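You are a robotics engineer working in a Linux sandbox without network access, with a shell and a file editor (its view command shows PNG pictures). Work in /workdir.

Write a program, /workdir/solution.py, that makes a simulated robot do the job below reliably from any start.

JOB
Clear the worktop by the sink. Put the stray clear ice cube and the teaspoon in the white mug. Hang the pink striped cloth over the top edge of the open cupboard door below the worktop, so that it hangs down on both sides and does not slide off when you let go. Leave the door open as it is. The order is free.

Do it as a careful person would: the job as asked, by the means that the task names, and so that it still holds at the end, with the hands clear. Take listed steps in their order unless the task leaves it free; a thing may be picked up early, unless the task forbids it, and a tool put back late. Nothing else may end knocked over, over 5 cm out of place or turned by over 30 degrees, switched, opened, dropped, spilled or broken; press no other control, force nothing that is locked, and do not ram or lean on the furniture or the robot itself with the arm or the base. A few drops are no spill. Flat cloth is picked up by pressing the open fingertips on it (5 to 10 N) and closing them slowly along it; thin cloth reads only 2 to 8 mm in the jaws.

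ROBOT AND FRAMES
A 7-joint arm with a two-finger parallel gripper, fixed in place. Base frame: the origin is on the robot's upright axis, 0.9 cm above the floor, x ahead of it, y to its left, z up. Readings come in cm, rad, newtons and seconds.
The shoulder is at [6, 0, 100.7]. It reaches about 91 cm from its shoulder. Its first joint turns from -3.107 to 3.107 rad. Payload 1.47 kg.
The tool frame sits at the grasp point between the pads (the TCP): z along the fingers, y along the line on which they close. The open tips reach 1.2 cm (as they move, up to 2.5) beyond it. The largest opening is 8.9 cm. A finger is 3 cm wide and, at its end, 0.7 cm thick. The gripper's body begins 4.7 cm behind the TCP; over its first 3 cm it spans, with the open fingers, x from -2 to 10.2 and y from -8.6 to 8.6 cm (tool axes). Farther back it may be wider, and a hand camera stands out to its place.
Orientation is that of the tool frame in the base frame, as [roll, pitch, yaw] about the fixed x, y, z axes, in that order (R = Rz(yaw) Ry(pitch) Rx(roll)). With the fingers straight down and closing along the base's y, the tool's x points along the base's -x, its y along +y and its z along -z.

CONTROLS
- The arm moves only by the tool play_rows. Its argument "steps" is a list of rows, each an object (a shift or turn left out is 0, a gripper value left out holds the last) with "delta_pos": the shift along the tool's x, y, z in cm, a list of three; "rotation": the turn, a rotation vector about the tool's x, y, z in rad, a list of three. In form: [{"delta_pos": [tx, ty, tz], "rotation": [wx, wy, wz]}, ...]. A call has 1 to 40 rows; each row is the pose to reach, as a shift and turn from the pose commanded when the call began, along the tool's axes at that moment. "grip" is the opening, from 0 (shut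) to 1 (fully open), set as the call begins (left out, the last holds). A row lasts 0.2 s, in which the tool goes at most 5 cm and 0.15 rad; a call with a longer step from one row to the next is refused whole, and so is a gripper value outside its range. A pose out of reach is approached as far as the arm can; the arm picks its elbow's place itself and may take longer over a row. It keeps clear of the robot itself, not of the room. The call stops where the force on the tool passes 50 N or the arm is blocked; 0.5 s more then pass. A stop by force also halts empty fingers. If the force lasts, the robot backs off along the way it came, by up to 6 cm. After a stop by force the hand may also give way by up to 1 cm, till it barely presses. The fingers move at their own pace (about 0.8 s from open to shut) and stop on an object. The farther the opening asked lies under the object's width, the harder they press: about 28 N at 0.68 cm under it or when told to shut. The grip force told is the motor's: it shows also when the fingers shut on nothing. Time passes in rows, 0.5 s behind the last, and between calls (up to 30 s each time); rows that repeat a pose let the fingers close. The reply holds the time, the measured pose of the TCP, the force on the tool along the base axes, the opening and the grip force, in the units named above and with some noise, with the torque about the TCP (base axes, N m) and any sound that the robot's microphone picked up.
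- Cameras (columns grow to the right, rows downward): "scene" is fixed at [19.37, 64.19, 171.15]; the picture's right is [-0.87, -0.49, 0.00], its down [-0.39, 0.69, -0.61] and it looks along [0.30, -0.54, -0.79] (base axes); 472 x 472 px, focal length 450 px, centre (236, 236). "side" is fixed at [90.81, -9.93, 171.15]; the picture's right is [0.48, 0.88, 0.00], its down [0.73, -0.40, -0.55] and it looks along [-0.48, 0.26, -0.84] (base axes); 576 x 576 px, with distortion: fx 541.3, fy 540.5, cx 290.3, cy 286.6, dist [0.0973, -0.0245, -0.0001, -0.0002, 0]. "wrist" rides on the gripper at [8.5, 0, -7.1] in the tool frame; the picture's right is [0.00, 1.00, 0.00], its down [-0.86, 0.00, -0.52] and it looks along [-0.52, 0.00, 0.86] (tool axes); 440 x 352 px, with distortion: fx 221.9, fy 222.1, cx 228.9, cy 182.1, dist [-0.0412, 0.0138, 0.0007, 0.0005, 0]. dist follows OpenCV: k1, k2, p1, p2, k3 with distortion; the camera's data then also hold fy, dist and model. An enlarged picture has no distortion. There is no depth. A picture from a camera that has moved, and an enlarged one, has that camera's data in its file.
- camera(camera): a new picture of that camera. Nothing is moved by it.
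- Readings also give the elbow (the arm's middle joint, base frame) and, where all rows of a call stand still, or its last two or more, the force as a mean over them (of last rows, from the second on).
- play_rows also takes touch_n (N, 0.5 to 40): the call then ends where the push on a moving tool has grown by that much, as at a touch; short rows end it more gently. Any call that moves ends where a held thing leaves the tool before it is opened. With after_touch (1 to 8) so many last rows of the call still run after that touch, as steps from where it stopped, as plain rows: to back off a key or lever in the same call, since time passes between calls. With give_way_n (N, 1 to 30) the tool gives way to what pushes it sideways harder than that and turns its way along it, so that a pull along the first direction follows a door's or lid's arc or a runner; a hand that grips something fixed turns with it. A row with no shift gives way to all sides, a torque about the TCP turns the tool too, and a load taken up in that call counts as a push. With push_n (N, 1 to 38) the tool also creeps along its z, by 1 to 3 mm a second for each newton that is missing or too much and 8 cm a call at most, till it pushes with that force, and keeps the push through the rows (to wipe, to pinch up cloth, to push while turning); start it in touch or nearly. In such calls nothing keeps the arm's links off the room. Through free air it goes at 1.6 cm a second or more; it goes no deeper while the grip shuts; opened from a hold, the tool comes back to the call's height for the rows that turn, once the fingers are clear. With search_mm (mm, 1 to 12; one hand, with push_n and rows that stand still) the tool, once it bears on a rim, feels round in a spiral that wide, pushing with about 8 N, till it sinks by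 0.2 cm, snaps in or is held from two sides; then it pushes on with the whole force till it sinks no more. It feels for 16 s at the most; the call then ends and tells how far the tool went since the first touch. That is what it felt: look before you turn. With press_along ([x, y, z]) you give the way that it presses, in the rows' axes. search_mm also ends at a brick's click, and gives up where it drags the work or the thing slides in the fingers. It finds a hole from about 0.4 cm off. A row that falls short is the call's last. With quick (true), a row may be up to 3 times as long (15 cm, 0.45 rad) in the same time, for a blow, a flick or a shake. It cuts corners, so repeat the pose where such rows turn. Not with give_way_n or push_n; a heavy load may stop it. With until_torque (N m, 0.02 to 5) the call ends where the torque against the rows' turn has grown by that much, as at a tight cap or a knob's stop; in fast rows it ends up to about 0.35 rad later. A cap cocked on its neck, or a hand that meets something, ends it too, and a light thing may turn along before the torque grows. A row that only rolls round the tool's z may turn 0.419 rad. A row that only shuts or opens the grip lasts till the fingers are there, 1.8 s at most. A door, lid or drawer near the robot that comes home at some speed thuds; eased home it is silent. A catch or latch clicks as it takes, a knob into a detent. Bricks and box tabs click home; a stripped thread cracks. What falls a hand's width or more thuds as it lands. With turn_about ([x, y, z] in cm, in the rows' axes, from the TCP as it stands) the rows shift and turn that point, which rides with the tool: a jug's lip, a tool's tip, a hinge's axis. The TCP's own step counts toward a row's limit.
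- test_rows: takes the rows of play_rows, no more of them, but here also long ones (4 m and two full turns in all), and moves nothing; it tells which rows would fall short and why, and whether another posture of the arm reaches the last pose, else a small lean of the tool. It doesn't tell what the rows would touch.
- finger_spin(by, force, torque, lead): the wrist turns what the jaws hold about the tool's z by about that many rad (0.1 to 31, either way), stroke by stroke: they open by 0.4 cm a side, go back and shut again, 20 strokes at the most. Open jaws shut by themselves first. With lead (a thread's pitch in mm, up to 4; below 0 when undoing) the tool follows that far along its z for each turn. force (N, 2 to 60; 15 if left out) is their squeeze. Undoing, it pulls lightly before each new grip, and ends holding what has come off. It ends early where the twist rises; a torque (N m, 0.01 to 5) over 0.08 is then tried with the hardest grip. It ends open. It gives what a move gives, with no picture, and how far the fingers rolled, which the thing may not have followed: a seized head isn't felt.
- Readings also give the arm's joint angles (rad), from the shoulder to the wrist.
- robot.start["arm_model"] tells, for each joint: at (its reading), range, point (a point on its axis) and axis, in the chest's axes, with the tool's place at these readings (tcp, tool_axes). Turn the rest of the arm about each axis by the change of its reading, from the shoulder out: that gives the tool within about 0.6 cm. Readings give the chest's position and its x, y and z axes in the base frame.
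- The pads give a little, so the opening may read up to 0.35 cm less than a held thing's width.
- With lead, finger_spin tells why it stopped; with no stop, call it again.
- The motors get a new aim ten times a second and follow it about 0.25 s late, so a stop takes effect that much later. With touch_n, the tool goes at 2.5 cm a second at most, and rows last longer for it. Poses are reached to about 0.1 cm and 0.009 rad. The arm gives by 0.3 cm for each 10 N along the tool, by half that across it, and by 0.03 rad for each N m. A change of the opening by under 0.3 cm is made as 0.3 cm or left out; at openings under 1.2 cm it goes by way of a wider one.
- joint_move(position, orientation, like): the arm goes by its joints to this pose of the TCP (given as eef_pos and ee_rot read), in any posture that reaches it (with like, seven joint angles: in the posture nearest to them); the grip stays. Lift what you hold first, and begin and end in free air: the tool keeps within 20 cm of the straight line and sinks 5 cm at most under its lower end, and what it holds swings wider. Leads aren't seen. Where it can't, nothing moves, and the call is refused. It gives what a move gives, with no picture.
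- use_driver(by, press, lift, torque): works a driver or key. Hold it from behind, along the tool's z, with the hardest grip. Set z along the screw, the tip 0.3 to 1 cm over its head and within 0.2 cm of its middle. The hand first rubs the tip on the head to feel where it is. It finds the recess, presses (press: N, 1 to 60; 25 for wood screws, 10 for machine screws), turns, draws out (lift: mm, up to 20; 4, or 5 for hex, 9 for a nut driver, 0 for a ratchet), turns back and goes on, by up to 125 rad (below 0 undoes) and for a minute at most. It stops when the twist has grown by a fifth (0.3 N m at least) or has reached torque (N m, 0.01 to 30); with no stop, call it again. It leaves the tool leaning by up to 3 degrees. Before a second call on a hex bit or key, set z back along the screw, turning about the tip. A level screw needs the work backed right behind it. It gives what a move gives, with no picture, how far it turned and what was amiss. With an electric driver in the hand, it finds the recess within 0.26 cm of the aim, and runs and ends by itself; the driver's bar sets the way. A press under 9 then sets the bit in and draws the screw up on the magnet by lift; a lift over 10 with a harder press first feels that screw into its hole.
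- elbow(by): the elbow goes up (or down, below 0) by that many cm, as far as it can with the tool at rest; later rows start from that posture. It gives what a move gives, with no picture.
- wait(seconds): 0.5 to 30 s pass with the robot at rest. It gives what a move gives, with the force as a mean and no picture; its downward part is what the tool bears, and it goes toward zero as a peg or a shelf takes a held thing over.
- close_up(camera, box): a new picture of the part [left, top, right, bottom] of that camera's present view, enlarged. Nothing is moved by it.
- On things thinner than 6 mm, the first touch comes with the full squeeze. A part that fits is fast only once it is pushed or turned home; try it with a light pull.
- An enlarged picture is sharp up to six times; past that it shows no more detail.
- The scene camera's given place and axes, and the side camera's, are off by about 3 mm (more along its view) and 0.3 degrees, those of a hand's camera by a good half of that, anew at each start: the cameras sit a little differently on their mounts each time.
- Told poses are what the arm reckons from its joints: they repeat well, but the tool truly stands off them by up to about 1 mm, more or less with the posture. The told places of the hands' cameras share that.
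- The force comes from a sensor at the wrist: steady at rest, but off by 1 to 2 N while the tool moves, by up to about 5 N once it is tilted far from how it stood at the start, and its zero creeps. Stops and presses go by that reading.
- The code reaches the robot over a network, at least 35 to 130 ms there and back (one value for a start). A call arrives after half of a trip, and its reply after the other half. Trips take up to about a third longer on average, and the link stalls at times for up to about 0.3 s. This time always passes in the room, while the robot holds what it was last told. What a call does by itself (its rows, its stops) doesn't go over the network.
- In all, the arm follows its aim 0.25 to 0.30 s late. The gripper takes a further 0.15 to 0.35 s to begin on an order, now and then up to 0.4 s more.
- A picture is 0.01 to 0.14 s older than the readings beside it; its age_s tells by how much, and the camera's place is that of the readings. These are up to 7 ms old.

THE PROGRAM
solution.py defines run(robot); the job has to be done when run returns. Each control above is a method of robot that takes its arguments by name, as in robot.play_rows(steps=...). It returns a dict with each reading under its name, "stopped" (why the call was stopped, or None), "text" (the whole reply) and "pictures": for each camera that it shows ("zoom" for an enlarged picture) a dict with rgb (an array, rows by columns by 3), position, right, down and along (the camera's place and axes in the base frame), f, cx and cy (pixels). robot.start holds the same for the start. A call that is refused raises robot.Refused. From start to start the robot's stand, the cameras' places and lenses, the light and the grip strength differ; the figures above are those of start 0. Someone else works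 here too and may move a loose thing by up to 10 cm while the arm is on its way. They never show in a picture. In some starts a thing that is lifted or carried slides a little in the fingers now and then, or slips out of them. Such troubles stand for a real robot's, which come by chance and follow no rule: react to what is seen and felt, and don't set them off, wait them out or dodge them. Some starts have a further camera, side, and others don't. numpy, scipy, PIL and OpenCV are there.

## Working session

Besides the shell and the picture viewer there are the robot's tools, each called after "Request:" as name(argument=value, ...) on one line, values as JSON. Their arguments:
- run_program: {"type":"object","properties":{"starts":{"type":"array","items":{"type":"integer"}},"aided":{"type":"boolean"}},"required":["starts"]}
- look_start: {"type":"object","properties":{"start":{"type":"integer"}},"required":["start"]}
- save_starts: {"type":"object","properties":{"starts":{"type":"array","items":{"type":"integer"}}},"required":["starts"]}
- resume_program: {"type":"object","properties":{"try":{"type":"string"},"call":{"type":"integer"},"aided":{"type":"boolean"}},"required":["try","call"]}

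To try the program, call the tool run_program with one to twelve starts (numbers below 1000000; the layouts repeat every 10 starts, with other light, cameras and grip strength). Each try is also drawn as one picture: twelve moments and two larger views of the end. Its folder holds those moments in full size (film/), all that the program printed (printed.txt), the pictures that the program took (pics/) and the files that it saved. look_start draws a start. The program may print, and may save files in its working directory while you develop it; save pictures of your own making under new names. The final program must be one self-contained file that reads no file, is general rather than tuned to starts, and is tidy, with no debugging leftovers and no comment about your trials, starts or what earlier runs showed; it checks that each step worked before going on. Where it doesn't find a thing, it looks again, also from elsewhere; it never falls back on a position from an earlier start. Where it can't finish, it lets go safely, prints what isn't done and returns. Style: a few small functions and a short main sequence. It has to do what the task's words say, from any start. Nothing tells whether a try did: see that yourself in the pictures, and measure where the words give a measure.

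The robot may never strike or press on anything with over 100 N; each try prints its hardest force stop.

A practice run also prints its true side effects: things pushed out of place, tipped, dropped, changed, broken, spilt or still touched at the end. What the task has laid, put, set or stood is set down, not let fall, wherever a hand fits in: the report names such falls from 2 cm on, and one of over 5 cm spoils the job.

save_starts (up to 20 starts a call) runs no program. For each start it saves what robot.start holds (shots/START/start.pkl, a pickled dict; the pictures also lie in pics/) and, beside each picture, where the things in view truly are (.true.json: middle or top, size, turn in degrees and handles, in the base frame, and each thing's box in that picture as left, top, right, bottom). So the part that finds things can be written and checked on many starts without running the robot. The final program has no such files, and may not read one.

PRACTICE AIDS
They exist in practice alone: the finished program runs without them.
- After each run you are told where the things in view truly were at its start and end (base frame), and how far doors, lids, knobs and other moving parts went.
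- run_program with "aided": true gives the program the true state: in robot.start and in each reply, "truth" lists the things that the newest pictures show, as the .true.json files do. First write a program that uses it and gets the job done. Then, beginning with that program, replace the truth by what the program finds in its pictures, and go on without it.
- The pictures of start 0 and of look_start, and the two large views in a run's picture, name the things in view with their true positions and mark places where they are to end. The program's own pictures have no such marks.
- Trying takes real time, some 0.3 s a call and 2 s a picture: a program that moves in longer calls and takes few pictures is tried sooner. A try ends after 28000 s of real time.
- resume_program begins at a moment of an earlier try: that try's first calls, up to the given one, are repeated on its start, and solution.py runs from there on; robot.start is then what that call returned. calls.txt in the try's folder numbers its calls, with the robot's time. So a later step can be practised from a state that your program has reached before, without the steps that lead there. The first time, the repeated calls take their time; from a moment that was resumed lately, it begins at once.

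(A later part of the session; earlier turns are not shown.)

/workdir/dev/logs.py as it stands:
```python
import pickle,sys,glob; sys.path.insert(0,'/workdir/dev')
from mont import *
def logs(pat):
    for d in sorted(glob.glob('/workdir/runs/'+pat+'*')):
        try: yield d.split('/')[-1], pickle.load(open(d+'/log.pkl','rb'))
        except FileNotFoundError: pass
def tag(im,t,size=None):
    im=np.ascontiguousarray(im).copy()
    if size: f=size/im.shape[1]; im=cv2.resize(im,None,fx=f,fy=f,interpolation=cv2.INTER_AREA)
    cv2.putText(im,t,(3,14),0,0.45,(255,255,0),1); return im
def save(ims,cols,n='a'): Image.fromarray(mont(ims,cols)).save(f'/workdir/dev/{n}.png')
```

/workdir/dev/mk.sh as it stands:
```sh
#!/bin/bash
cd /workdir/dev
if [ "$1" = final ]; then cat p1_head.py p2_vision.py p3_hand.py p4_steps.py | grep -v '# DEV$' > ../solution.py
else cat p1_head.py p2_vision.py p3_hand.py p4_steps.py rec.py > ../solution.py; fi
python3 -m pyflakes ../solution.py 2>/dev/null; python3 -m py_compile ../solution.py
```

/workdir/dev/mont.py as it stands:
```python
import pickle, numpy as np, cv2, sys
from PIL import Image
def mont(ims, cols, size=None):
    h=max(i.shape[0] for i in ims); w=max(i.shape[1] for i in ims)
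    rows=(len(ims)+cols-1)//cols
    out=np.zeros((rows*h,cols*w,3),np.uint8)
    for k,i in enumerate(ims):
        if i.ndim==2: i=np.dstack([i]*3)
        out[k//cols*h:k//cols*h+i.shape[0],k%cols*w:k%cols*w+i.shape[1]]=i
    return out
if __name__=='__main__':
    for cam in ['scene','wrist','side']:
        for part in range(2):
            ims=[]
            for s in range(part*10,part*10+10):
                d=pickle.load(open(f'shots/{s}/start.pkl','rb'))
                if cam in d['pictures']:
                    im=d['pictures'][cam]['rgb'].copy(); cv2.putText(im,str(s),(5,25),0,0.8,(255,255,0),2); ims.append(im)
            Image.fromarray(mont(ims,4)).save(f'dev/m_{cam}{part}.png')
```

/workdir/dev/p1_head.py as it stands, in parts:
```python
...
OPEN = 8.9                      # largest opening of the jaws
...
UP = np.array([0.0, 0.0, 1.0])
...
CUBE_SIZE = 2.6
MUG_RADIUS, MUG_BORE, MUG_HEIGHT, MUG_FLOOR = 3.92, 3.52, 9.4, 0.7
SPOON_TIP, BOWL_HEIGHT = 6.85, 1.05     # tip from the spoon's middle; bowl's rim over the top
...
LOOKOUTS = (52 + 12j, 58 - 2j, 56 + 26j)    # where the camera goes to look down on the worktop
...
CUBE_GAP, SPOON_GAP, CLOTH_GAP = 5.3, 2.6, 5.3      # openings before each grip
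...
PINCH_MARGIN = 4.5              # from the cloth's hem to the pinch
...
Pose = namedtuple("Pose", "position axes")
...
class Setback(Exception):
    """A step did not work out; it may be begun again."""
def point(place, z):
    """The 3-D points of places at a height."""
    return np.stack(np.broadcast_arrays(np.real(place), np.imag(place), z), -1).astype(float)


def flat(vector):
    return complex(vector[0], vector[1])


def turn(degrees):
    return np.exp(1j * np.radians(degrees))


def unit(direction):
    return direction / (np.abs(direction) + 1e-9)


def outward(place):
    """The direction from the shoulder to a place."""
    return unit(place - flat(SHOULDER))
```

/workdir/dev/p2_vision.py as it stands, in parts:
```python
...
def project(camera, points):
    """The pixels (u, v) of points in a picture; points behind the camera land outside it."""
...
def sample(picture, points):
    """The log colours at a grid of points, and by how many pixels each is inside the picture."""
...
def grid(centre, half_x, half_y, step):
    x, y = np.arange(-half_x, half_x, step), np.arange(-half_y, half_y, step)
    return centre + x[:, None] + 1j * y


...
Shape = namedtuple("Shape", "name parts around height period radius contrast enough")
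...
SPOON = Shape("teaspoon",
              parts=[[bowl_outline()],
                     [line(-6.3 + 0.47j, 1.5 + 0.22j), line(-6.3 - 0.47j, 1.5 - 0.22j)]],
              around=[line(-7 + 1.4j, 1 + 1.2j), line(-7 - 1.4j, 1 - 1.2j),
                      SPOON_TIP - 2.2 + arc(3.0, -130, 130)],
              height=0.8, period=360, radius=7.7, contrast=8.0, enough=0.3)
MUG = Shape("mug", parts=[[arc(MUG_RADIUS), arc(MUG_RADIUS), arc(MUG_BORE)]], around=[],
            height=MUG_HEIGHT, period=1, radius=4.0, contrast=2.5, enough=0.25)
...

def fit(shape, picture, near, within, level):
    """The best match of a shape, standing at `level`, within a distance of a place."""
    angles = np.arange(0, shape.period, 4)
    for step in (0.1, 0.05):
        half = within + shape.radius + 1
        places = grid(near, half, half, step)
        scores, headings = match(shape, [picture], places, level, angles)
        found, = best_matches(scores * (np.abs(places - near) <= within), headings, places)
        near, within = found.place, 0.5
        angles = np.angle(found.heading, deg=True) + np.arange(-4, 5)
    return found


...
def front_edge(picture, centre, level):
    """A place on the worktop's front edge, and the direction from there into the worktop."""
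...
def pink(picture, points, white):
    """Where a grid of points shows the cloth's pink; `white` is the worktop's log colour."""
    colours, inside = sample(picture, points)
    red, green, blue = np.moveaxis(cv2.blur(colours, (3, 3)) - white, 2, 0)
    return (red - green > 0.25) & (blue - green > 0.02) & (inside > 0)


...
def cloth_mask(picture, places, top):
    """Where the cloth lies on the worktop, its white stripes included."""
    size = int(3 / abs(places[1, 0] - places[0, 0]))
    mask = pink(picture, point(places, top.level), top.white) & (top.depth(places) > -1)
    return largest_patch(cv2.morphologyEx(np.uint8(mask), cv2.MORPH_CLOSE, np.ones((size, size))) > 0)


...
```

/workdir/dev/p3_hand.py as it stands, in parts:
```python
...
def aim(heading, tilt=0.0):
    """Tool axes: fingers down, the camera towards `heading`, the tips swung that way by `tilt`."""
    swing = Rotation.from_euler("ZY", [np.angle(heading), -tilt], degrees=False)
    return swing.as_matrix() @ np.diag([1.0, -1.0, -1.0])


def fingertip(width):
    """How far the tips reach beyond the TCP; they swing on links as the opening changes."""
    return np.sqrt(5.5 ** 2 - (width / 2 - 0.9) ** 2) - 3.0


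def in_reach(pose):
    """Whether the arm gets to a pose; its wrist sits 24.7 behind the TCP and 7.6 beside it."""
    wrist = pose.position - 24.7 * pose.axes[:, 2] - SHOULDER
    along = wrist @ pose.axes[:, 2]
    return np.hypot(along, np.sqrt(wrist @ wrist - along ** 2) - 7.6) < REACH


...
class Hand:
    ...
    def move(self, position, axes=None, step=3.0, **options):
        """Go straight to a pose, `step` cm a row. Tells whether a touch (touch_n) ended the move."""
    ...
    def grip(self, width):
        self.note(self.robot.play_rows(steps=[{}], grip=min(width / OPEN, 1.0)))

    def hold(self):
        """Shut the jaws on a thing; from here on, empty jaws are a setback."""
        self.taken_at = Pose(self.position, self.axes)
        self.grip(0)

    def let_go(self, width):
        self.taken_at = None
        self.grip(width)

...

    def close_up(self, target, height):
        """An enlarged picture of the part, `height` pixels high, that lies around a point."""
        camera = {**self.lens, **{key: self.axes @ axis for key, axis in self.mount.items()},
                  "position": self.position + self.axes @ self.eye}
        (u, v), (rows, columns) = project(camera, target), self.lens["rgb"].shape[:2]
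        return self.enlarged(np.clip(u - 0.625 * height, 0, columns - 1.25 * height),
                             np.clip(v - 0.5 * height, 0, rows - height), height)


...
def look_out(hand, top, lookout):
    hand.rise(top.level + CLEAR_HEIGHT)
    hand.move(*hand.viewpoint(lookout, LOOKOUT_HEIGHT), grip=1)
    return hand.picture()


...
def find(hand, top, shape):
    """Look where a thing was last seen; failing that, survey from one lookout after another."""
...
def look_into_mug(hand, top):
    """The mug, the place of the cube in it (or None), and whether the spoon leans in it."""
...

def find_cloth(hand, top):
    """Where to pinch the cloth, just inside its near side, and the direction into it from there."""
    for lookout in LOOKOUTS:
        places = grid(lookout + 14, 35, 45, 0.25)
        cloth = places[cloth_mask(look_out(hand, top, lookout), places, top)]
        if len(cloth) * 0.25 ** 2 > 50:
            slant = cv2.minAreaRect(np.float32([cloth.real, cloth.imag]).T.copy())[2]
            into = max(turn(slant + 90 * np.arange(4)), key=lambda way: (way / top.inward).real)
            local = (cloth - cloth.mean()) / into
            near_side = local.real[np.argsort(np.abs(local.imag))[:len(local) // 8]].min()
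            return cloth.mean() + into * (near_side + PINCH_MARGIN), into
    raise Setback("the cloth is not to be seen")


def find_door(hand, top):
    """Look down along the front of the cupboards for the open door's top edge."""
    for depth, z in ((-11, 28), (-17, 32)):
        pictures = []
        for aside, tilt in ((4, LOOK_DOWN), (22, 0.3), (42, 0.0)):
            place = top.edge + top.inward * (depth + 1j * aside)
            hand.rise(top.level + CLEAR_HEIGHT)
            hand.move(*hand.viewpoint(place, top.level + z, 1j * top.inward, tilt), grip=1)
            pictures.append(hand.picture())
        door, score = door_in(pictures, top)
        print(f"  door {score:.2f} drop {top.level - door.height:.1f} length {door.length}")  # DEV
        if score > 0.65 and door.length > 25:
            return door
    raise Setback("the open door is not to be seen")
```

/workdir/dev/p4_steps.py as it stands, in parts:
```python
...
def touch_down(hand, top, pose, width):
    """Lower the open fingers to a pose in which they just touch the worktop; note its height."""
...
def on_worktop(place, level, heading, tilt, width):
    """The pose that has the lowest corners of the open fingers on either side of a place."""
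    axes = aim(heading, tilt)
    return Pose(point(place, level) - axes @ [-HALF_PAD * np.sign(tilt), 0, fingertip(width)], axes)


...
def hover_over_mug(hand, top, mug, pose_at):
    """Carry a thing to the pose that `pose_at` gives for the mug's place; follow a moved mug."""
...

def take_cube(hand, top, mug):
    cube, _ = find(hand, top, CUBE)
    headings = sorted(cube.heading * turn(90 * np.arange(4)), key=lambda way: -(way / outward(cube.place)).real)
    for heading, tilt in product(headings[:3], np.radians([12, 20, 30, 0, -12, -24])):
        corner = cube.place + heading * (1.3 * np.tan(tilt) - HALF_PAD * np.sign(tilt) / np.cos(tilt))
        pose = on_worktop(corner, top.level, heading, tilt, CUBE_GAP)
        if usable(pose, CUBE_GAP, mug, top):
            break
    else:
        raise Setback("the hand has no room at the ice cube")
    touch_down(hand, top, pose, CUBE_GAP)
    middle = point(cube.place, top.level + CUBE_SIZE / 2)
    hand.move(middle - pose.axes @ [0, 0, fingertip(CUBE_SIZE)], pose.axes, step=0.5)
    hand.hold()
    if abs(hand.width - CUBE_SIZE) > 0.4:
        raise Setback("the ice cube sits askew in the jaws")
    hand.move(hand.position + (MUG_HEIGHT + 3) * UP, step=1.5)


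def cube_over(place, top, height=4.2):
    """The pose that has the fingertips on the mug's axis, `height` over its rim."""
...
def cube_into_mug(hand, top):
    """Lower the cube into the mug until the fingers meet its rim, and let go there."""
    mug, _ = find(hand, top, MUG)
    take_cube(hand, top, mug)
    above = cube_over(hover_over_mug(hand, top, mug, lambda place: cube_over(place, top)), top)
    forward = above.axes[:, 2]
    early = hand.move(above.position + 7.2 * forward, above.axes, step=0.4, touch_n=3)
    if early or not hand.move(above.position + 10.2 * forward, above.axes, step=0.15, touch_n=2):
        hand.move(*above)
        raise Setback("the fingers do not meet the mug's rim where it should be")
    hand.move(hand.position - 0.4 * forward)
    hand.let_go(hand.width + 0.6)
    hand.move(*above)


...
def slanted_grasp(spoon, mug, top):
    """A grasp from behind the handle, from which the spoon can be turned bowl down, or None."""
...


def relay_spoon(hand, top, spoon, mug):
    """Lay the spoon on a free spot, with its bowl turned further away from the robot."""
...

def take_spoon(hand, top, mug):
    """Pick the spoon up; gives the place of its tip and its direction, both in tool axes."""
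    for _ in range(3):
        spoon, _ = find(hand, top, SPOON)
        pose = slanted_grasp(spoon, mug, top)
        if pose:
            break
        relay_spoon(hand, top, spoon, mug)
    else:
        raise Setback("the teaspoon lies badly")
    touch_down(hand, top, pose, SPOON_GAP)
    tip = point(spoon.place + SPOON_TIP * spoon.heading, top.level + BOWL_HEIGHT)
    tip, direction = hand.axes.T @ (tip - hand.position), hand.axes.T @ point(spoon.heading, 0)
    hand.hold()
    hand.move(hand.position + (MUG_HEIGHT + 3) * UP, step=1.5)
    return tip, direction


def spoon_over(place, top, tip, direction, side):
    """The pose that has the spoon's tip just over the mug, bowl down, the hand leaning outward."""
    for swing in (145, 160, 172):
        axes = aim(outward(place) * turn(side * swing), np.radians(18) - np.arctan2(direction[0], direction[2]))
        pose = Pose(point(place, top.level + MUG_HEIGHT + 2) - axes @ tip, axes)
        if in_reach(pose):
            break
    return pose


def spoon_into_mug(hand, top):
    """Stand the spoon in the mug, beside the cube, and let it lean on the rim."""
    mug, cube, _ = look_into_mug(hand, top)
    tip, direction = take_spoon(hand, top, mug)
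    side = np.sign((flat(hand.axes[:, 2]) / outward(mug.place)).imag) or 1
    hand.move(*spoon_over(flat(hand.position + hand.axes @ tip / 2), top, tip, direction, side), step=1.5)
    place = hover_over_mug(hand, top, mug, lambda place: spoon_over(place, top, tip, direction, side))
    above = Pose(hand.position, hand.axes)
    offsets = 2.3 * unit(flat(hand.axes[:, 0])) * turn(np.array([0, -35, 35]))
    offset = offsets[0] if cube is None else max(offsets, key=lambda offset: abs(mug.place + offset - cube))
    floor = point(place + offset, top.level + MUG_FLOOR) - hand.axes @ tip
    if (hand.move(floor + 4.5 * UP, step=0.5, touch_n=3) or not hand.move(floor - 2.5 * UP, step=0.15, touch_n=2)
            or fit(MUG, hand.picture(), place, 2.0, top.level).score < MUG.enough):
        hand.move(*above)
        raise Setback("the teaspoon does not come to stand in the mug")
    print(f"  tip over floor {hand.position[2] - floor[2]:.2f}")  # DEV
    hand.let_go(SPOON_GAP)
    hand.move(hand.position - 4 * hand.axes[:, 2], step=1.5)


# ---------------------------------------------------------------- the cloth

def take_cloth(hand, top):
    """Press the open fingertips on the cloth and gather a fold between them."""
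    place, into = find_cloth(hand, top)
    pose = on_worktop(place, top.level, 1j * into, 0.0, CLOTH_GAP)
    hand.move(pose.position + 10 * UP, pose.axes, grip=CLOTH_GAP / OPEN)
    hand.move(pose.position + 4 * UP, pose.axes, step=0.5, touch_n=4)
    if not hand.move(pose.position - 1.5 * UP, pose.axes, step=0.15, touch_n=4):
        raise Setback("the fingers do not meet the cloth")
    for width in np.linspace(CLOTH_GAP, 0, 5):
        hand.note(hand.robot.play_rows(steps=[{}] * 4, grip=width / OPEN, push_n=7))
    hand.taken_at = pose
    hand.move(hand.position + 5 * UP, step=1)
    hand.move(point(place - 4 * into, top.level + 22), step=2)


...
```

View /workdir/dev/a.png

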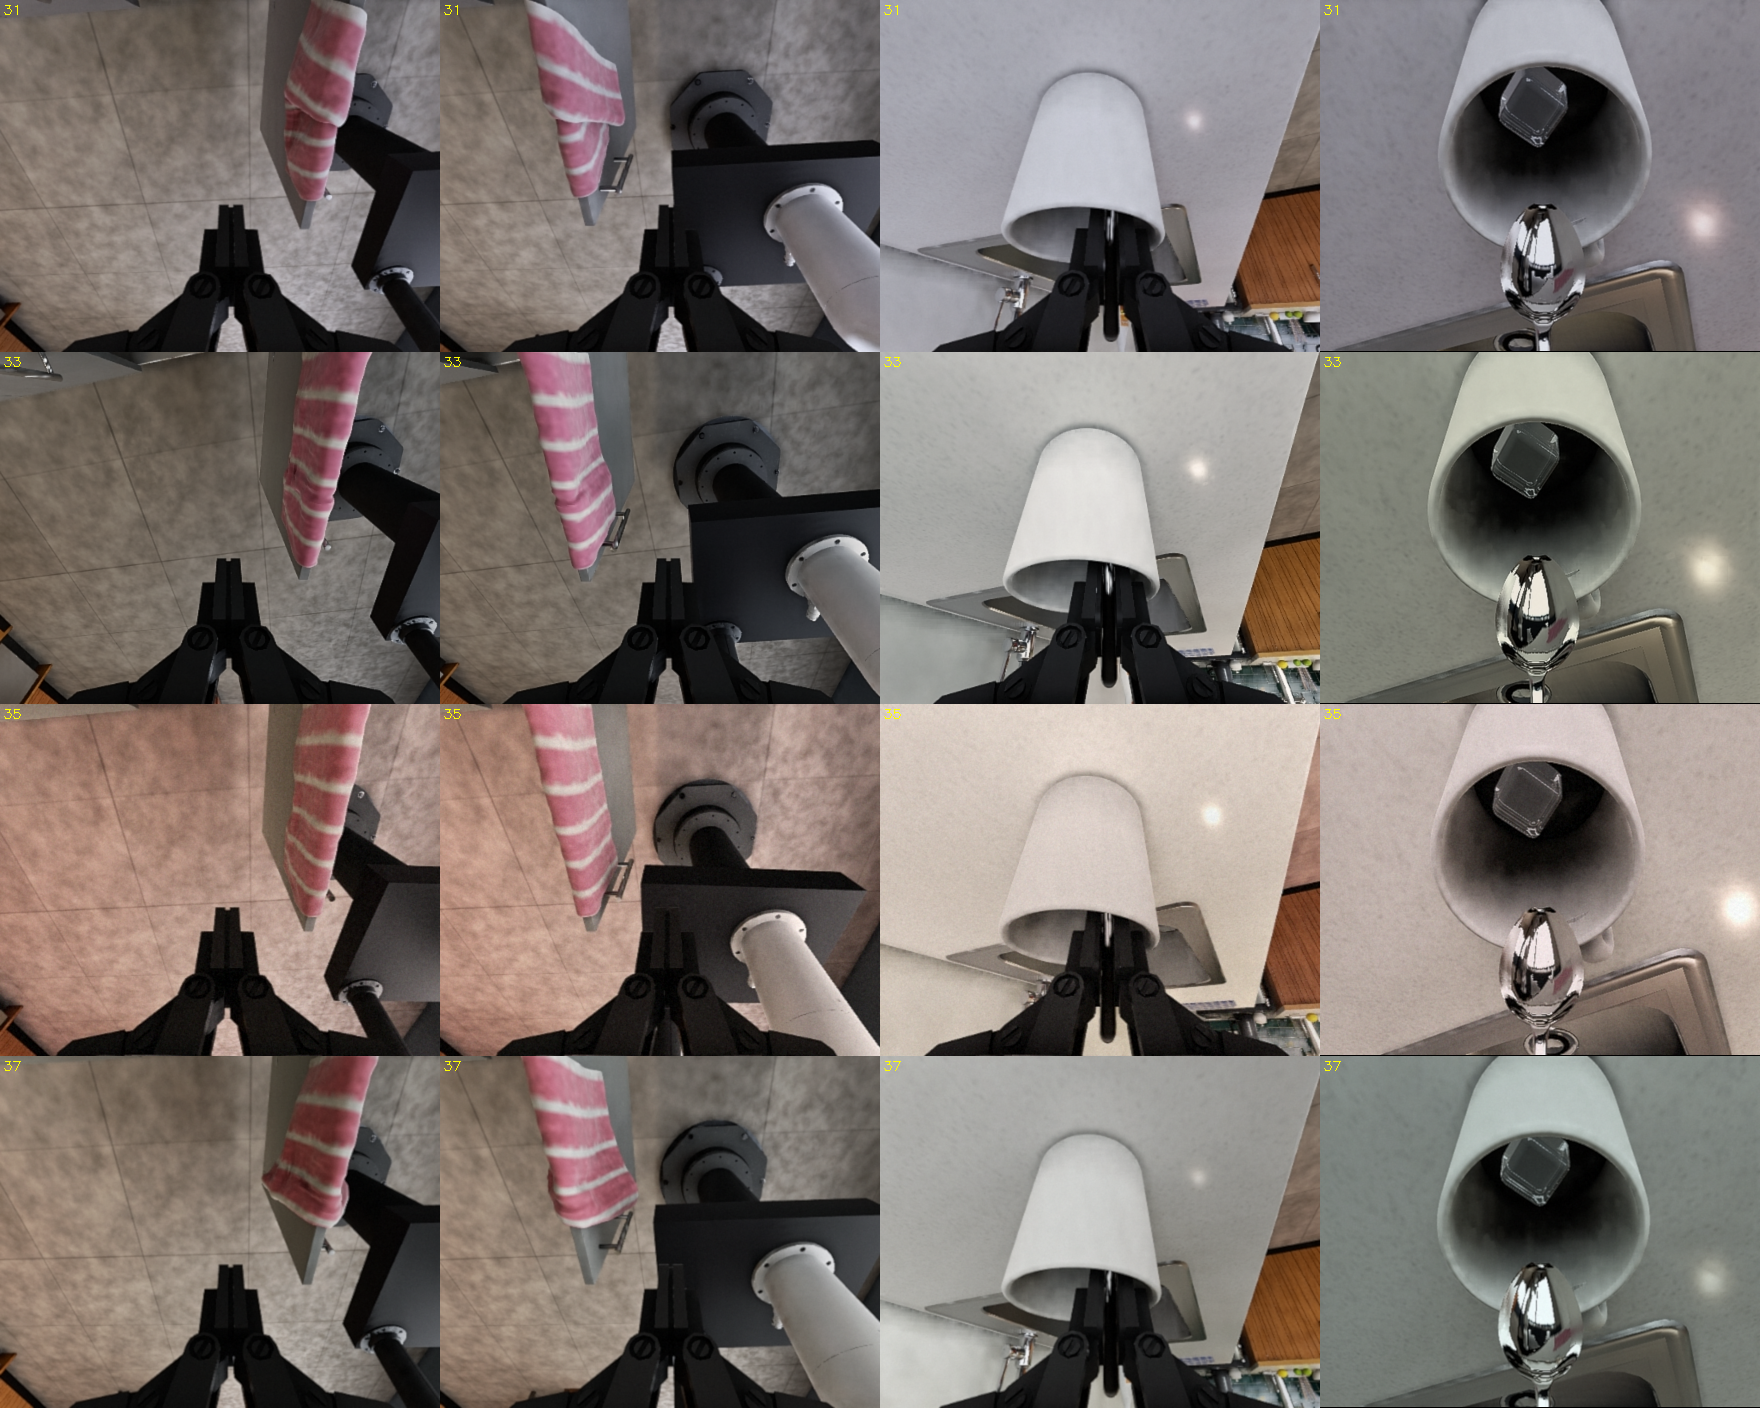

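```bash
cd /workdir; cat > dev/t.py <<'EOF'
import sys,time; sys.path.insert(0,'dev')
from logs import *
exec(open('dev/p1_head.py').read()+open('dev/p2_vision.py').read())
for n,L in logs('010'):
    z0=L[1]['truth']['mug']['foot_top_z'][0]
    edge,inward=front_edge(L[0]['pic'],50+12j,z0)
    white=np.median(sample(L[0]['pic'],point(edge+inward*grid(5,3,12,0.5),z0))[0],(0,1))
    out=n[-2:]
    C=flat(L[0]['truth']['bar cloth']['centre'])
    c=sample(L[0]['pic'],point(grid(C,10,10,.25),z0))[0]-white; rg=c[...,0]-c[...,1]; bg=c[...,2]-c[...,1]; m=rg>np.median(rg)
    out+=' top: rg %.2f bg %.2f'%(np.median(rg[m]),np.median(bg[m]))
    for e in [e for e in L if 'hanging' in e['who']][:2]:
        c=np.log(cv2.blur(e['pic']['rgb'],(3,3))[:200,130:380]+20.)-white; rg=c[...,0]-c[...,1]; bg=c[...,2]-c[...,1]; m=rg>0.33
        out+=' | cloth rg %.2f bg %.2f; rest rg %.2f bg %.2f'%(np.median(rg[m]),np.median(bg[m]),np.median(rg),np.median(bg))
    print(out)
EOF
python3 dev/t.py
```

```text
30 top: rg 0.46 bg 0.20 | cloth rg 0.49 bg 0.08; rest rg 0.08 bg -0.10 | cloth rg 0.38 bg 0.17; rest rg 0.02 bg -0.01
31 top: rg 0.43 bg 0.13 | cloth rg 0.46 bg -0.00; rest rg 0.08 bg -0.09 | cloth rg 0.37 bg 0.13; rest rg 0.03 bg -0.02
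32 top: rg 0.48 bg 0.21 | cloth rg 0.49 bg 0.10; rest rg 0.07 bg -0.07 | cloth rg 0.40 bg 0.19; rest rg 0.04 bg -0.02
33 top: rg 0.48 bg 0.23 | cloth rg 0.48 bg 0.08; rest rg 0.07 bg -0.06 | cloth rg 0.38 bg 0.19; rest rg 0.01 bg 0.01
34 top: rg 0.49 bg 0.23 | cloth rg 0.49 bg 0.11; rest rg 0.07 bg -0.07 | cloth rg 0.39 bg 0.20; rest rg 0.03 bg -0.00
35 top: rg 0.41 bg 0.12 | cloth rg 0.43 bg -0.01; rest rg 0.15 bg -0.06 | cloth rg 0.37 bg 0.12; rest rg 0.08 bg -0.00
36 top: rg 0.48 bg 0.14 | cloth rg 0.51 bg 0.02; rest rg 0.07 bg -0.03 | cloth rg 0.40 bg 0.14; rest rg 0.03 bg 0.00
37 top: rg 0.51 bg 0.12 | cloth rg 0.55 bg -0.03; rest rg 0.10 bg -0.08 | cloth rg 0.43 bg 0.12; rest rg 0.03 bg -0.01
38 top: rg 0.47 bg 0.25 | cloth rg 0.50 bg 0.12; rest rg 0.10 bg -0.06 | cloth rg 0.39 bg 0.23; rest rg 0.01 bg 0.01
39 top: rg 0.48 bg 0.25 | cloth rg 0.53 bg 0.12; rest rg 0.12 bg -0.10 | cloth rg 0.38 bg 0.20; rest rg 0.04 bg 0.00
```

```bash
cd /workdir; python3 - <<'EOF'
def sub(p,a,b):
    s=open(p).read(); assert a in s,(p,a); open(p,'w').write(s.replace(a,b))
sub('dev/p2_vision.py','(blue - green > 0.02)','(blue - green > -0.15)')
sub('dev/p4_steps.py','[0, -35, 35]','[0, -25, 25]')
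sub('dev/p4_steps.py','''    hand.let_go(SPOON_GAP)
''','''    hand.let_go(1.7)
''')
EOF
cat > dev/inhand.py <<'EOF'
import sys,time; sys.path.insert(0,'/workdir/dev')
from logs import *
exec(open('/workdir/dev/p1_head.py').read())
for pre in sys.argv[1:]:
  for n,L in logs(pre):
    out=n[-4:]
    for e in L:
        if e['p'] is None: continue
        R=Rotation.from_euler('xyz',e['rot']).as_matrix(); T=e['truth']
        if 'hover_over_mug<cube' in e['who'] and 'ice cube' in e['now']:
            out+=' cube %s'%np.round(R.T@(np.array(T['ice cube']['centre'])-e['p']),1)
        if 'spoon_into' in e['who'] and e['width'] and .3<e['width']<1.2 and 'teaspoon' in e['now']:
            t=T['teaspoon']; out+=' | spoon %s %s w%.2f'%(np.round(R.T@(np.array(t['centre'])-e['p']),1),t['tilt'],e['width'])
    print(out)
EOF
python3 dev/inhand.py 007 010
```

```text
rt20 cube [-0.2 -0.   2.5] | spoon [0.1 0.1 3.2] 79 w0.72 | spoon [ 0.1 -0.   3.2] 79 w0.72
rt21 cube [ 0.1 -0.   2.4] | spoon [-0.3  0.   3.2] 84 w0.70 | spoon [-0.2  0.   3.1] 84 w0.70
rt27 cube [0.1 0.  2.5] | spoon [ 0.3 -0.   3.5] 79 w0.71 | spoon [ 0.4 -0.   3.5] 79 w0.71
rt30 cube [-0.5 -0.   2.9] | spoon [ 0.2 -0.   3.3] 73 w0.72 | spoon [0.1 0.  3.3] 73 w0.72
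rt31 cube [0.3 0.1 2.4] | spoon [ 0.3 -0.1  3.5] 72 w0.73 | spoon [ 0.3 -0.1  3.5] 72 w0.73
rt32 cube [0.1 0.  2.5] | spoon [ 0.3 -0.1  3.5] 73 w0.77 | spoon [ 0.3 -0.   3.4] 72 w0.77
rt33 cube [0.3 0.  2.6] | spoon [ 0.6 -0.   3.6] 72 w0.76 | spoon [ 0.5 -0.   3.5] 72 w0.76
rt34 cube [0.2 0.  2.6] | spoon [0.5 0.  3.6] 72 w0.76 | spoon [ 0.5 -0.   3.7] 72 w0.76
rt35 cube [0.1 0.  2.5] | spoon [ 0.3 -0.   3.5] 72 w0.72 | spoon [ 0.4 -0.   3.5] 72 w0.72
rt36 cube [0.3 0.1 2.5] | spoon [ 0.5 -0.   3.6] 72 w0.76 | spoon [ 0.4 -0.   3.6] 71 w0.76
rt37 cube [0.2 0.1 2.6] | spoon [ 0.5 -0.1  3.6] 72 w0.76 | spoon [ 0.5 -0.1  3.6] 72 w0.76
rt38 cube [0.3 0.  2.9] | spoon [ 0.4 -0.   3.6] 73 w0.76 | spoon [ 0.4 -0.1  3.6] 73 w0.73
rt39 cube [0.1 0.  2.6] | spoon [ 0.5 -0.   3.6] 104 w0.78 | spoon [0.3 0.  3.5] 104 w0.78
```

```bash
cd /workdir; python3 - <<'EOF'
def sub(p,a,b):
    s=open(p).read(); assert a in s,(p,a); open(p,'w').write(s.replace(a,b))
V,H,S='dev/p2_vision.py','dev/p3_hand.py','dev/p4_steps.py'
sub(V,'''def fit(shape, picture, near, within, level):
    """The best match of a shape, standing at `level`, within a distance of a place."""
    angles = np.arange(0, shape.period, 4)
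''','''def fit(shape, picture, near, within, level, heading=None):
    """The best match of a shape, standing at `level`, within a distance of a place."""
    angles = np.arange(0, shape.period, 4) if heading is None else [np.angle(heading, deg=True)]
''')
sub(V,'''MUG = Shape(''','''BOWL = SPOON._replace(parts=SPOON.parts[:1], around=[], height=BOWL_HEIGHT)
MUG = Shape(''')
sub(H,'''    def close_up(self, target, height):
        """An enlarged picture of the part, `height` pixels high, that lies around a point."""
        camera = {**self.lens, **{key: self.axes @ axis for key, axis in self.mount.items()},
                  "position": self.position + self.axes @ self.eye}
        (u, v), (rows, columns) = project(camera, target), self.lens["rgb"].shape[:2]
''','''    def camera_at(self, position, axes):
        """The camera's place and axes for a pose of the tool."""
        return {"position": position + axes @ self.eye,
                **{key: axes @ axis for key, axis in self.mount.items()}}

    def close_up(self, target, height):
        """An enlarged picture of the part, `height` pixels high, that lies around a point."""
        u, v = project({**self.lens, **self.camera_at(self.position, self.axes)}, target)
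        rows, columns = self.lens["rgb"].shape[:2]
''')
s=open(H).read(); a=s.index('def find_cloth'); b=s.index('def find_door')
s=s[:a]+'''def find_cloth(hand, top):
    """A grid of places on the worktop, and which of them the cloth covers."""
    for lookout in LOOKOUTS:
        places = grid(lookout + 14, 35, 45, 0.25)
        covered = cloth_mask(look_out(hand, top, lookout), places, top)
        if covered.sum() * 0.25 ** 2 > 50:
            return places, covered
    raise Setback("the cloth is not to be seen")


def cloth_has_moved(hand, top, places, covered):
    """Whether the cloth around the fingers lies otherwise than it did."""
    picture = hand.picture()
    colours, inside = sample(picture, point(places, top.level))
    lit = colours.mean(2) > np.percentile(colours.mean(2)[inside > 0], 90) - 1.1
    shown = ndimage.binary_erosion(lit & (inside > 0), iterations=3) & (np.abs(places - flat(hand.position)) < 18)
    differs = ndimage.binary_erosion((cloth_mask(picture, places, top) != covered) & shown, iterations=3)
    print(f"  cloth area {covered.sum() / 16:.0f} shown {shown.sum() / 16:.0f} differs {differs.sum() / 16:.1f}")  # DEV
    return differs.sum() > 0.04 * shown.sum()


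'''+s[b:]
open(H,'w').write(s)
sub(S,'''    middle = point(cube.place, top.level + CUBE_SIZE / 2)
    hand.move(middle - pose.axes @ [0, 0, fingertip(CUBE_SIZE)], pose.axes, step=0.5)
''','''    middle = point(cube.place, top.level + CUBE_SIZE / 2)
    hand.move(middle - pose.axes @ [0, 0, fingertip(CUBE_SIZE) - 0.2], pose.axes, step=0.5)
''')
sub(S,'''    above = cube_over(hover_over_mug(hand, top, mug, lambda place: cube_over(place, top)), top)
    forward = above.axes[:, 2]
    early = hand.move(above.position + 7.2 * forward, above.axes, step=0.4, touch_n=3)
    if early or not hand.move(above.position + 10.2 * forward, above.axes, step=0.15, touch_n=2):
        hand.move(*above)
        raise Setback("the fingers do not meet the mug's rim where it should be")
    hand.move(hand.position - 0.4 * forward)
    hand.let_go(hand.width + 0.6)
    hand.move(*above)
''','''    place = hover_over_mug(hand, top, mug, lambda place: cube_over(place, top))
    above = cube_over(place, top)
    forward = above.axes[:, 2]
    lower_into_mug(hand, top, place, above.position + 7.2 * forward, above.position + 10.2 * forward)
    hand.move(hand.position - 0.4 * forward)
    hand.let_go(hand.width + 0.6)
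    hand.move(*above)
''')
sub(S,'''def take_cube(''','''def lower_into_mug(hand, top, place, free, limit):
    """Go down to a touch, which has to come between two positions, and with the mug in place."""
    above = hand.position
    touched = not hand.move(free, step=0.5, touch_n=3) and hand.move(limit, step=0.15, touch_n=2)
    seen = fit(MUG, hand.picture(), place, 2.0, top.level)
    print(f"  inside {touched} {np.linalg.norm(hand.position - free):.1f} score {seen.score:.2f} off {abs(seen.place - place):.1f}")  # DEV
    if not touched or seen.score < MUG.enough:
        hand.move(above, step=1.5)
        raise Setback("the mug is not met where it should be")


def take_cube(''')
s=open(S).read(); a=s.index('def take_spoon'); b=s.index('# ---------------------------------------------------------------- the cloth')
s=s[:a]+'''def take_spoon(hand, top, mug):
    """Pick the spoon up, after laying it better if need be; gives it as it lay."""
    for _ in range(3):
        spoon, _ = find(hand, top, SPOON)
        pose = slanted_grasp(spoon, mug, top)
        if pose:
            touch_down(hand, top, pose, SPOON_GAP)
            hand.hold()
            hand.move(hand.position + (MUG_HEIGHT + 3) * UP, step=1.5)
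            return spoon
        relay_spoon(hand, top, spoon, mug)
    raise Setback("the teaspoon lies badly")


def in_tool_axes(hand, top, spoon, along):
    """A point of the held spoon, so far from its middle towards its tip."""
    position, axes = hand.taken_at
    return axes.T @ (point(spoon.place + along * spoon.heading, top.level + BOWL_HEIGHT) - position)


def check_spoon_held(hand, top, spoon):
    """The camera rides with the spoon, so the bowl has to show just as it did at the grip."""
    picture = hand.close_up(hand.position + hand.axes @ in_tool_axes(hand, top, spoon, 4.6), 130)
    seen = fit(BOWL, {**picture, **hand.camera_at(*hand.taken_at)}, spoon.place, 4.0, top.level, spoon.heading)
    print(f"  bowl {seen.score:.2f} {(seen.place - spoon.place) / spoon.heading:.1f}")  # DEV
    if seen.score < BOWL.enough or abs(seen.place - spoon.place) > 1.6:
        raise Setback("the teaspoon does not sit in the jaws as it should")


def spoon_over(place, top, tip, tilt, side):
    """The pose that has the spoon's tip just over the mug, bowl down, the wrist towards the robot."""
    for swing in (145, 160, 172):
        axes = aim(outward(place) * turn(side * swing), tilt)
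        pose = Pose(point(place, top.level + MUG_HEIGHT + 2.5) - axes @ tip, axes)
        if in_reach(pose):
            break
    return pose


def spoon_into_mug(hand, top):
    """Stand the spoon in the mug, beside the cube, and let it lean on the rim."""
    mug, cube, _ = look_into_mug(hand, top)
    spoon = take_spoon(hand, top, mug)
    tip, tilt = in_tool_axes(hand, top, spoon, SPOON_TIP), np.arccos(-hand.axes[2, 2]) - np.radians(72)
    side = 1 if (spoon.heading / outward(mug.place)).imag > 0 else -1
    hand.move(*spoon_over(spoon.place + 3 * spoon.heading, top, tip, tilt, side), step=1.5)
    check_spoon_held(hand, top, spoon)
    place = hover_over_mug(hand, top, mug, lambda place: spoon_over(place, top, tip, tilt, side))
    offsets = 2.3 * unit(flat(hand.axes[:, 0])) * turn(np.array([0, -25, 25]))
    offset = offsets[0] if cube is None else offsets[np.argmax(np.abs(mug.place + offsets - cube))]
    floor = point(place + offset, top.level + MUG_FLOOR) - hand.axes @ tip
    lower_into_mug(hand, top, place, floor + 4.5 * UP, floor - 2.5 * UP)
    hand.let_go(1.7)
    hand.move(hand.position - 4 * hand.axes[:, 2], step=1.5)


'''+s[b:]
a=s.index('def take_cloth'); b=s.index('    for width in np.linspace(CLOTH_GAP')
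s=s[:a]+'''def pinch_spot(cloth, top):
    """The place just inside the middle of the cloth's near hem, and the direction into the cloth."""
    slant = cv2.minAreaRect(np.column_stack([cloth.real, cloth.imag]).astype(np.float32))[2]
    into = max(turn(slant + 90 * np.arange(4)), key=lambda way: (way / top.inward).real)
    local = (cloth - cloth.mean()) / into
    hem = local.real[np.argsort(np.abs(local.imag))[:len(local) // 8]].min()
    return cloth.mean() + into * (hem + PINCH_MARGIN), into


def take_cloth(hand, top):
    """Press the open fingertips on the cloth and gather a fold between them."""
    places, covered = find_cloth(hand, top)
    place, into = pinch_spot(places[covered], top)
    pose = on_worktop(place, top.level, 1j * into, 0.0, CLOTH_GAP)
    hand.move(pose.position + 12 * UP, pose.axes, grip=CLOTH_GAP / OPEN)
    hand.move(pose.position + 3 * UP, pose.axes, step=0.5, touch_n=4)
    if cloth_has_moved(hand, top, places, covered):
        raise Setback("the cloth has been moved")
    if not hand.move(pose.position - 1.5 * UP, pose.axes, step=0.15, touch_n=4):
        raise Setback("the fingers do not meet the cloth")
'''+s[b:]
open(S,'w').write(s)
EOF
dev/mk.sh
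```

```text
(no output)
```

Request:
run_program(starts=[40,41,42,43,45,47], aided=true)

```text
start 40: the program ran to its end; ended at 196 s after 94 calls; force stops 0; side effects: none; picture: runs/011_start40/film.png
truly, at the start (base frame, cm): ice cube middle [71.4, 14.1, 91.4], turned -4.0 degrees; mug middle [62.8, 32.6, 94.9], turned 86.0 degrees; teaspoon middle [59.4, 15.0, 90.8], turned -4.0 degrees; bar cloth middle [72.5, -10.1, 90.2], its own corners [[58.2, 6.8, 90.4], [55.7, -23.3, 90.3], [85.9, -26.4, 90.3], [88.4, 3.8, 90.2]], 100% lying open
truly, at the end (base frame, cm): ice cube middle [63.2, 31.0, 92.1], turned 29.0 degrees; mug middle [62.6, 32.4, 94.9], turned 87.0 degrees; teaspoon middle [62.2, 32.0, 96.7], turned -120.0 degrees; bar cloth middle [31.1, 37.4, 66.6], its own corners [[46.2, 36.3, 58.6], [25.8, 39.5, 62.3], [27.9, 35.5, 58.4], [39.6, 32.8, 58.5]], 17% lying open
truly, parts that move: right sink unit sink cupboard door turns from 0 (shut) to 94 (open) degrees: 80.5 at the start, 80.5 to 80.5 on the way, 80.5 at the end
  hover 0.42 0.11
  inside True 1.4 score 0.31 off 0.3
  in mug: mug 0.70 cube 0.63 handle 0.05
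  in mug: mug 0.72 cube 0.62 handle 0.05
  bowl 0.48 -0.2-0.1j
  hover 0.45 0.47
  inside True 4.5 score 0.34 off 1.0
  in mug: mug 0.66 cube 0.55 handle 0.77
  door 0.87 drop 17.8 length 38.75
  cloth area 862 shown 552 differs 0.0
  hanging 24.0 21.75
All three steps are done.

start 41: the program ran to its end; ended at 214 s after 110 calls; force stops 0; side effects: none; picture: runs/011_start41/film.png
truly, at the start (base frame, cm): ice cube middle [67.4, 17.3, 92.8], turned -1.0 degrees; mug middle [57.6, 35.2, 96.3], turned 89.0 degrees; teaspoon middle [55.4, 17.4, 92.3], turned -1.0 degrees; bar cloth middle [70.1, -6.8, 91.6], its own corners [[54.7, 9.2, 91.8], [54.2, -21.1, 91.7], [84.5, -22.2, 91.7], [85.1, 8.1, 91.6]], 100% lying open
truly, at the end (base frame, cm): ice cube middle [58.2, 33.6, 93.5], turned 34.0 degrees; mug middle [57.5, 35.1, 96.3], turned 91.0 degrees; teaspoon middle [57.1, 34.5, 98.1], turned -113.0 degrees; bar cloth middle [24.7, 35.8, 67.5], its own corners [[39.5, 35.5, 57.8], [14.3, 37.4, 58.0], [14.3, 35.0, 61.9], [38.9, 32.6, 61.9]], 23% lying open
truly, parts that move: right sink unit sink cupboard door turns from 0 (shut) to 94 (open) degrees: 86.6 at the start, 86.6 to 86.6 on the way, 86.6 at the end
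  hover 0.36 0.07
  inside True 1.5 score 0.27 off 0.2
  in mug: mug 0.68 cube 0.70 handle 0.05
  in mug: mug 0.69 cube 0.71 handle 0.05
Setback: the jaws are empty
  in mug: mug 0.70 cube 0.72 handle 0.05
  in mug: mug 0.70 cube 0.72 handle 0.05
  bowl 0.53 -0.0-0.2j
  hover 0.37 0.21
  inside True 4.5 score 0.39 off 0.7
  in mug: mug 0.66 cube 0.62 handle 0.87
  door 0.84 drop 17.8 length 38.5
  cloth area 849 shown 549 differs 0.0
  hanging 24.0 24.0
All three steps are done.

start 42: the program ran to its end; ended at 188 s after 94 calls; force stops 0; side effects: none; picture: runs/011_start42/film.png
truly, at the start (base frame, cm): ice cube middle [71.5, 11.3, 92.2], turned -4.0 degrees; mug middle [62.6, 29.6, 95.6], turned 86.0 degrees; teaspoon middle [59.5, 12.0, 91.6], turned -4.0 degrees; bar cloth middle [72.9, -13.0, 91.0], its own corners [[58.4, 3.8, 91.1], [56.2, -26.4, 91.0], [86.5, -29.1, 91.0], [88.6, 1.1, 91.0]], 100% lying open
truly, at the end (base frame, cm): ice cube middle [63.1, 28.1, 92.9], turned 28.0 degrees; mug middle [62.5, 29.6, 95.6], turned 89.0 degrees; teaspoon middle [62.2, 29.1, 97.5], turned -122.0 degrees; bar cloth middle [31.3, 32.2, 66.9], its own corners [[45.1, 31.2, 58.1], [31.3, 33.3, 58.9], [27.2, 31.6, 60.0], [42.2, 29.1, 60.2]], 14% lying open
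truly, parts that move: top sink unit drawer slides from 0 (shut) to 475 (open) mm: 0 at the start, 0 to 0 on the way, 0 at the end; second sink unit drawer slides from 0 (shut) to 475 (open) mm: 0 at the start, 0 to 0 on the way, 0 at the end; right sink unit sink cupboard door turns from 0 (shut) to 94 (open) degrees: 85.1 at the start, 85.1 to 85.1 on the way, 85.1 at the end
  hover 0.42 0.05
  inside True 1.5 score 0.31 off 0.3
  in mug: mug 0.74 cube 0.74 handle 0.05
  in mug: mug 0.71 cube 0.71 handle 0.06
  bowl 0.48 -0.0+0.1j
  hover 0.45 0.22
  inside True 4.6 score 0.40 off 0.7
  in mug: mug 0.70 cube 0.55 handle 0.66
  door 0.86 drop 17.8 length 38.5
  cloth area 860 shown 549 differs 0.0
  hanging 24.0 24.0
All three steps are done.

start 43: the program ran to its end; ended at 191 s after 94 calls; force stops 0; side effects: none; picture: runs/011_start43/film.png
truly, at the start (base frame, cm): ice cube middle [68.5, 20.6, 92.3], turned 3.0 degrees; mug middle [57.7, 37.9, 95.7], turned 93.0 degrees; teaspoon middle [56.5, 20.1, 91.7], turned 3.0 degrees; bar cloth middle [72.5, -3.3, 91.1], its own corners [[56.2, 11.8, 91.2], [57.4, -18.5, 91.1], [87.8, -17.9, 91.2], [86.6, 12.4, 91.1]], 100% lying open
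truly, at the end (base frame, cm): ice cube middle [58.0, 36.6, 93.0], turned 35.0 degrees; mug middle [57.3, 37.9, 95.7], turned 93.0 degrees; teaspoon middle [56.9, 37.5, 97.6], turned -118.0 degrees; bar cloth middle [24.9, 38.4, 67.5], its own corners [[39.9, 38.2, 60.0], [10.6, 41.6, 65.2], [21.2, 36.2, 58.0], [35.2, 35.4, 59.0]], 17% lying open
truly, parts that move: top sink unit drawer slides from 0 (shut) to 475 (open) mm: 0 at the start, 0 to 0 on the way, 0 at the end; second sink unit drawer slides from 0 (shut) to 475 (open) mm: 0 at the start, 0 to 0 on the way, 0 at the end; right sink unit sink cupboard door turns from 0 (shut) to 94 (open) degrees: 81.2 at the start, 81.2 to 81.2 on the way, 81.2 at the end
  hover 0.38 0.05
  inside True 1.5 score 0.29 off 0.2
  in mug: mug 0.71 cube 0.65 handle 0.07
  in mug: mug 0.70 cube 0.69 handle 0.05
  bowl 0.48 0.0+0.3j
  hover 0.41 0.63
  inside True 4.3 score 0.38 off 1.0
  in mug: mug 0.68 cube 0.58 handle 0.70
  door 0.92 drop 17.8 length 38.25
  cloth area 859 shown 550 differs 0.0
  hanging 23.0 23.75
All three steps are done.

start 45: the program ran to its end; ended at 186 s after 94 calls; force stops 0; side effects: none; picture: runs/011_start45/film.png
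truly, at the start (base frame, cm): ice cube middle [68.9, 18.3, 91.8], turned 5.0 degrees; mug middle [57.4, 35.1, 95.3], turned 95.0 degrees; teaspoon middle [57.0, 17.2, 91.2], turned 5.0 degrees; bar cloth middle [73.9, -5.5, 90.6], its own corners [[57.1, 9.0, 90.8], [59.5, -21.2, 90.7], [89.8, -19.3, 90.7], [87.4, 10.8, 90.6]], 100% lying open
truly, at the end (base frame, cm): ice cube middle [58.3, 33.6, 92.5], turned 34.0 degrees; mug middle [57.4, 35.0, 95.3], turned 95.0 degrees; teaspoon middle [57.3, 34.4, 97.1], turned -117.0 degrees; bar cloth middle [25.7, 31.7, 67.2], its own corners [[38.5, 33.6, 57.6], [12.2, 32.2, 70.5], [16.3, 24.3, 58.6], [38.9, 30.7, 60.0]], 19% lying open
truly, parts that move: top sink unit drawer slides from 0 (shut) to 475 (open) mm: 0 at the start, 0 to 0 on the way, 0 at the end; second sink unit drawer slides from 0 (shut) to 475 (open) mm: 0 at the start, 0 to 0 on the way, 0 at the end; right sink unit sink cupboard door turns from 0 (shut) to 94 (open) degrees: 87.6 at the start, 87.6 to 87.6 on the way, 87.6 at the end
  hover 0.35 0.07
  inside True 1.5 score 0.25 off 0.2
  in mug: mug 0.61 cube 0.70 handle 0.05
  in mug: mug 0.62 cube 0.69 handle 0.06
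  bowl 0.62 -0.1-0.1j
  hover 0.40 0.30
  inside True 4.5 score 0.37 off 0.6
  in mug: mug 0.58 cube 0.58 handle 0.67
  door 0.86 drop 17.5 length 38.0
  cloth area 839 shown 546 differs 0.0
  hanging 23.25 24.0
All three steps are done.

start 47: the program ran to its end; ended at 189 s after 94 calls; force stops 0; side effects: none; picture: runs/011_start47/film.png
truly, at the start (base frame, cm): ice cube middle [65.9, 15.9, 91.4], turned 0.0 degrees; mug middle [55.9, 33.7, 94.9], turned 90.0 degrees; teaspoon middle [53.9, 15.9, 90.9], turned 0.0 degrees; bar cloth middle [68.9, -8.2, 90.2], its own corners [[53.3, 7.6, 90.4], [53.2, -22.6, 90.3], [83.6, -23.3, 90.3], [83.7, 6.9, 90.2]], 100% lying open
truly, at the end (base frame, cm): ice cube middle [56.4, 32.4, 92.1], turned 33.0 degrees; mug middle [55.7, 33.6, 94.9], turned 91.0 degrees; teaspoon middle [55.3, 33.1, 96.7], turned -117.0 degrees; bar cloth middle [23.4, 33.2, 66.9], its own corners [[37.7, 33.6, 58.3], [8.9, 34.7, 64.7], [17.8, 25.3, 59.5], [34.6, 30.8, 58.6]], 21% lying open
truly, parts that move: right sink unit sink cupboard door turns from 0 (shut) to 94 (open) degrees: 87.5 at the start, 87.5 to 87.5 on the way, 87.5 at the end
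  hover 0.45 0.14
  inside True 1.6 score 0.28 off 0.2
  in mug: mug 0.76 cube 0.64 handle 0.05
  in mug: mug 0.77 cube 0.65 handle 0.06
  bowl 0.45 0.1-0.2j
  hover 0.44 0.27
  inside True 4.5 score 0.32 off 0.4
  in mug: mug 0.72 cube 0.53 handle 0.67
  door 0.89 drop 17.2 length 39.0
  cloth area 871 shown 537 differs 0.0
  hanging 24.0 24.0
All three steps are done.
```

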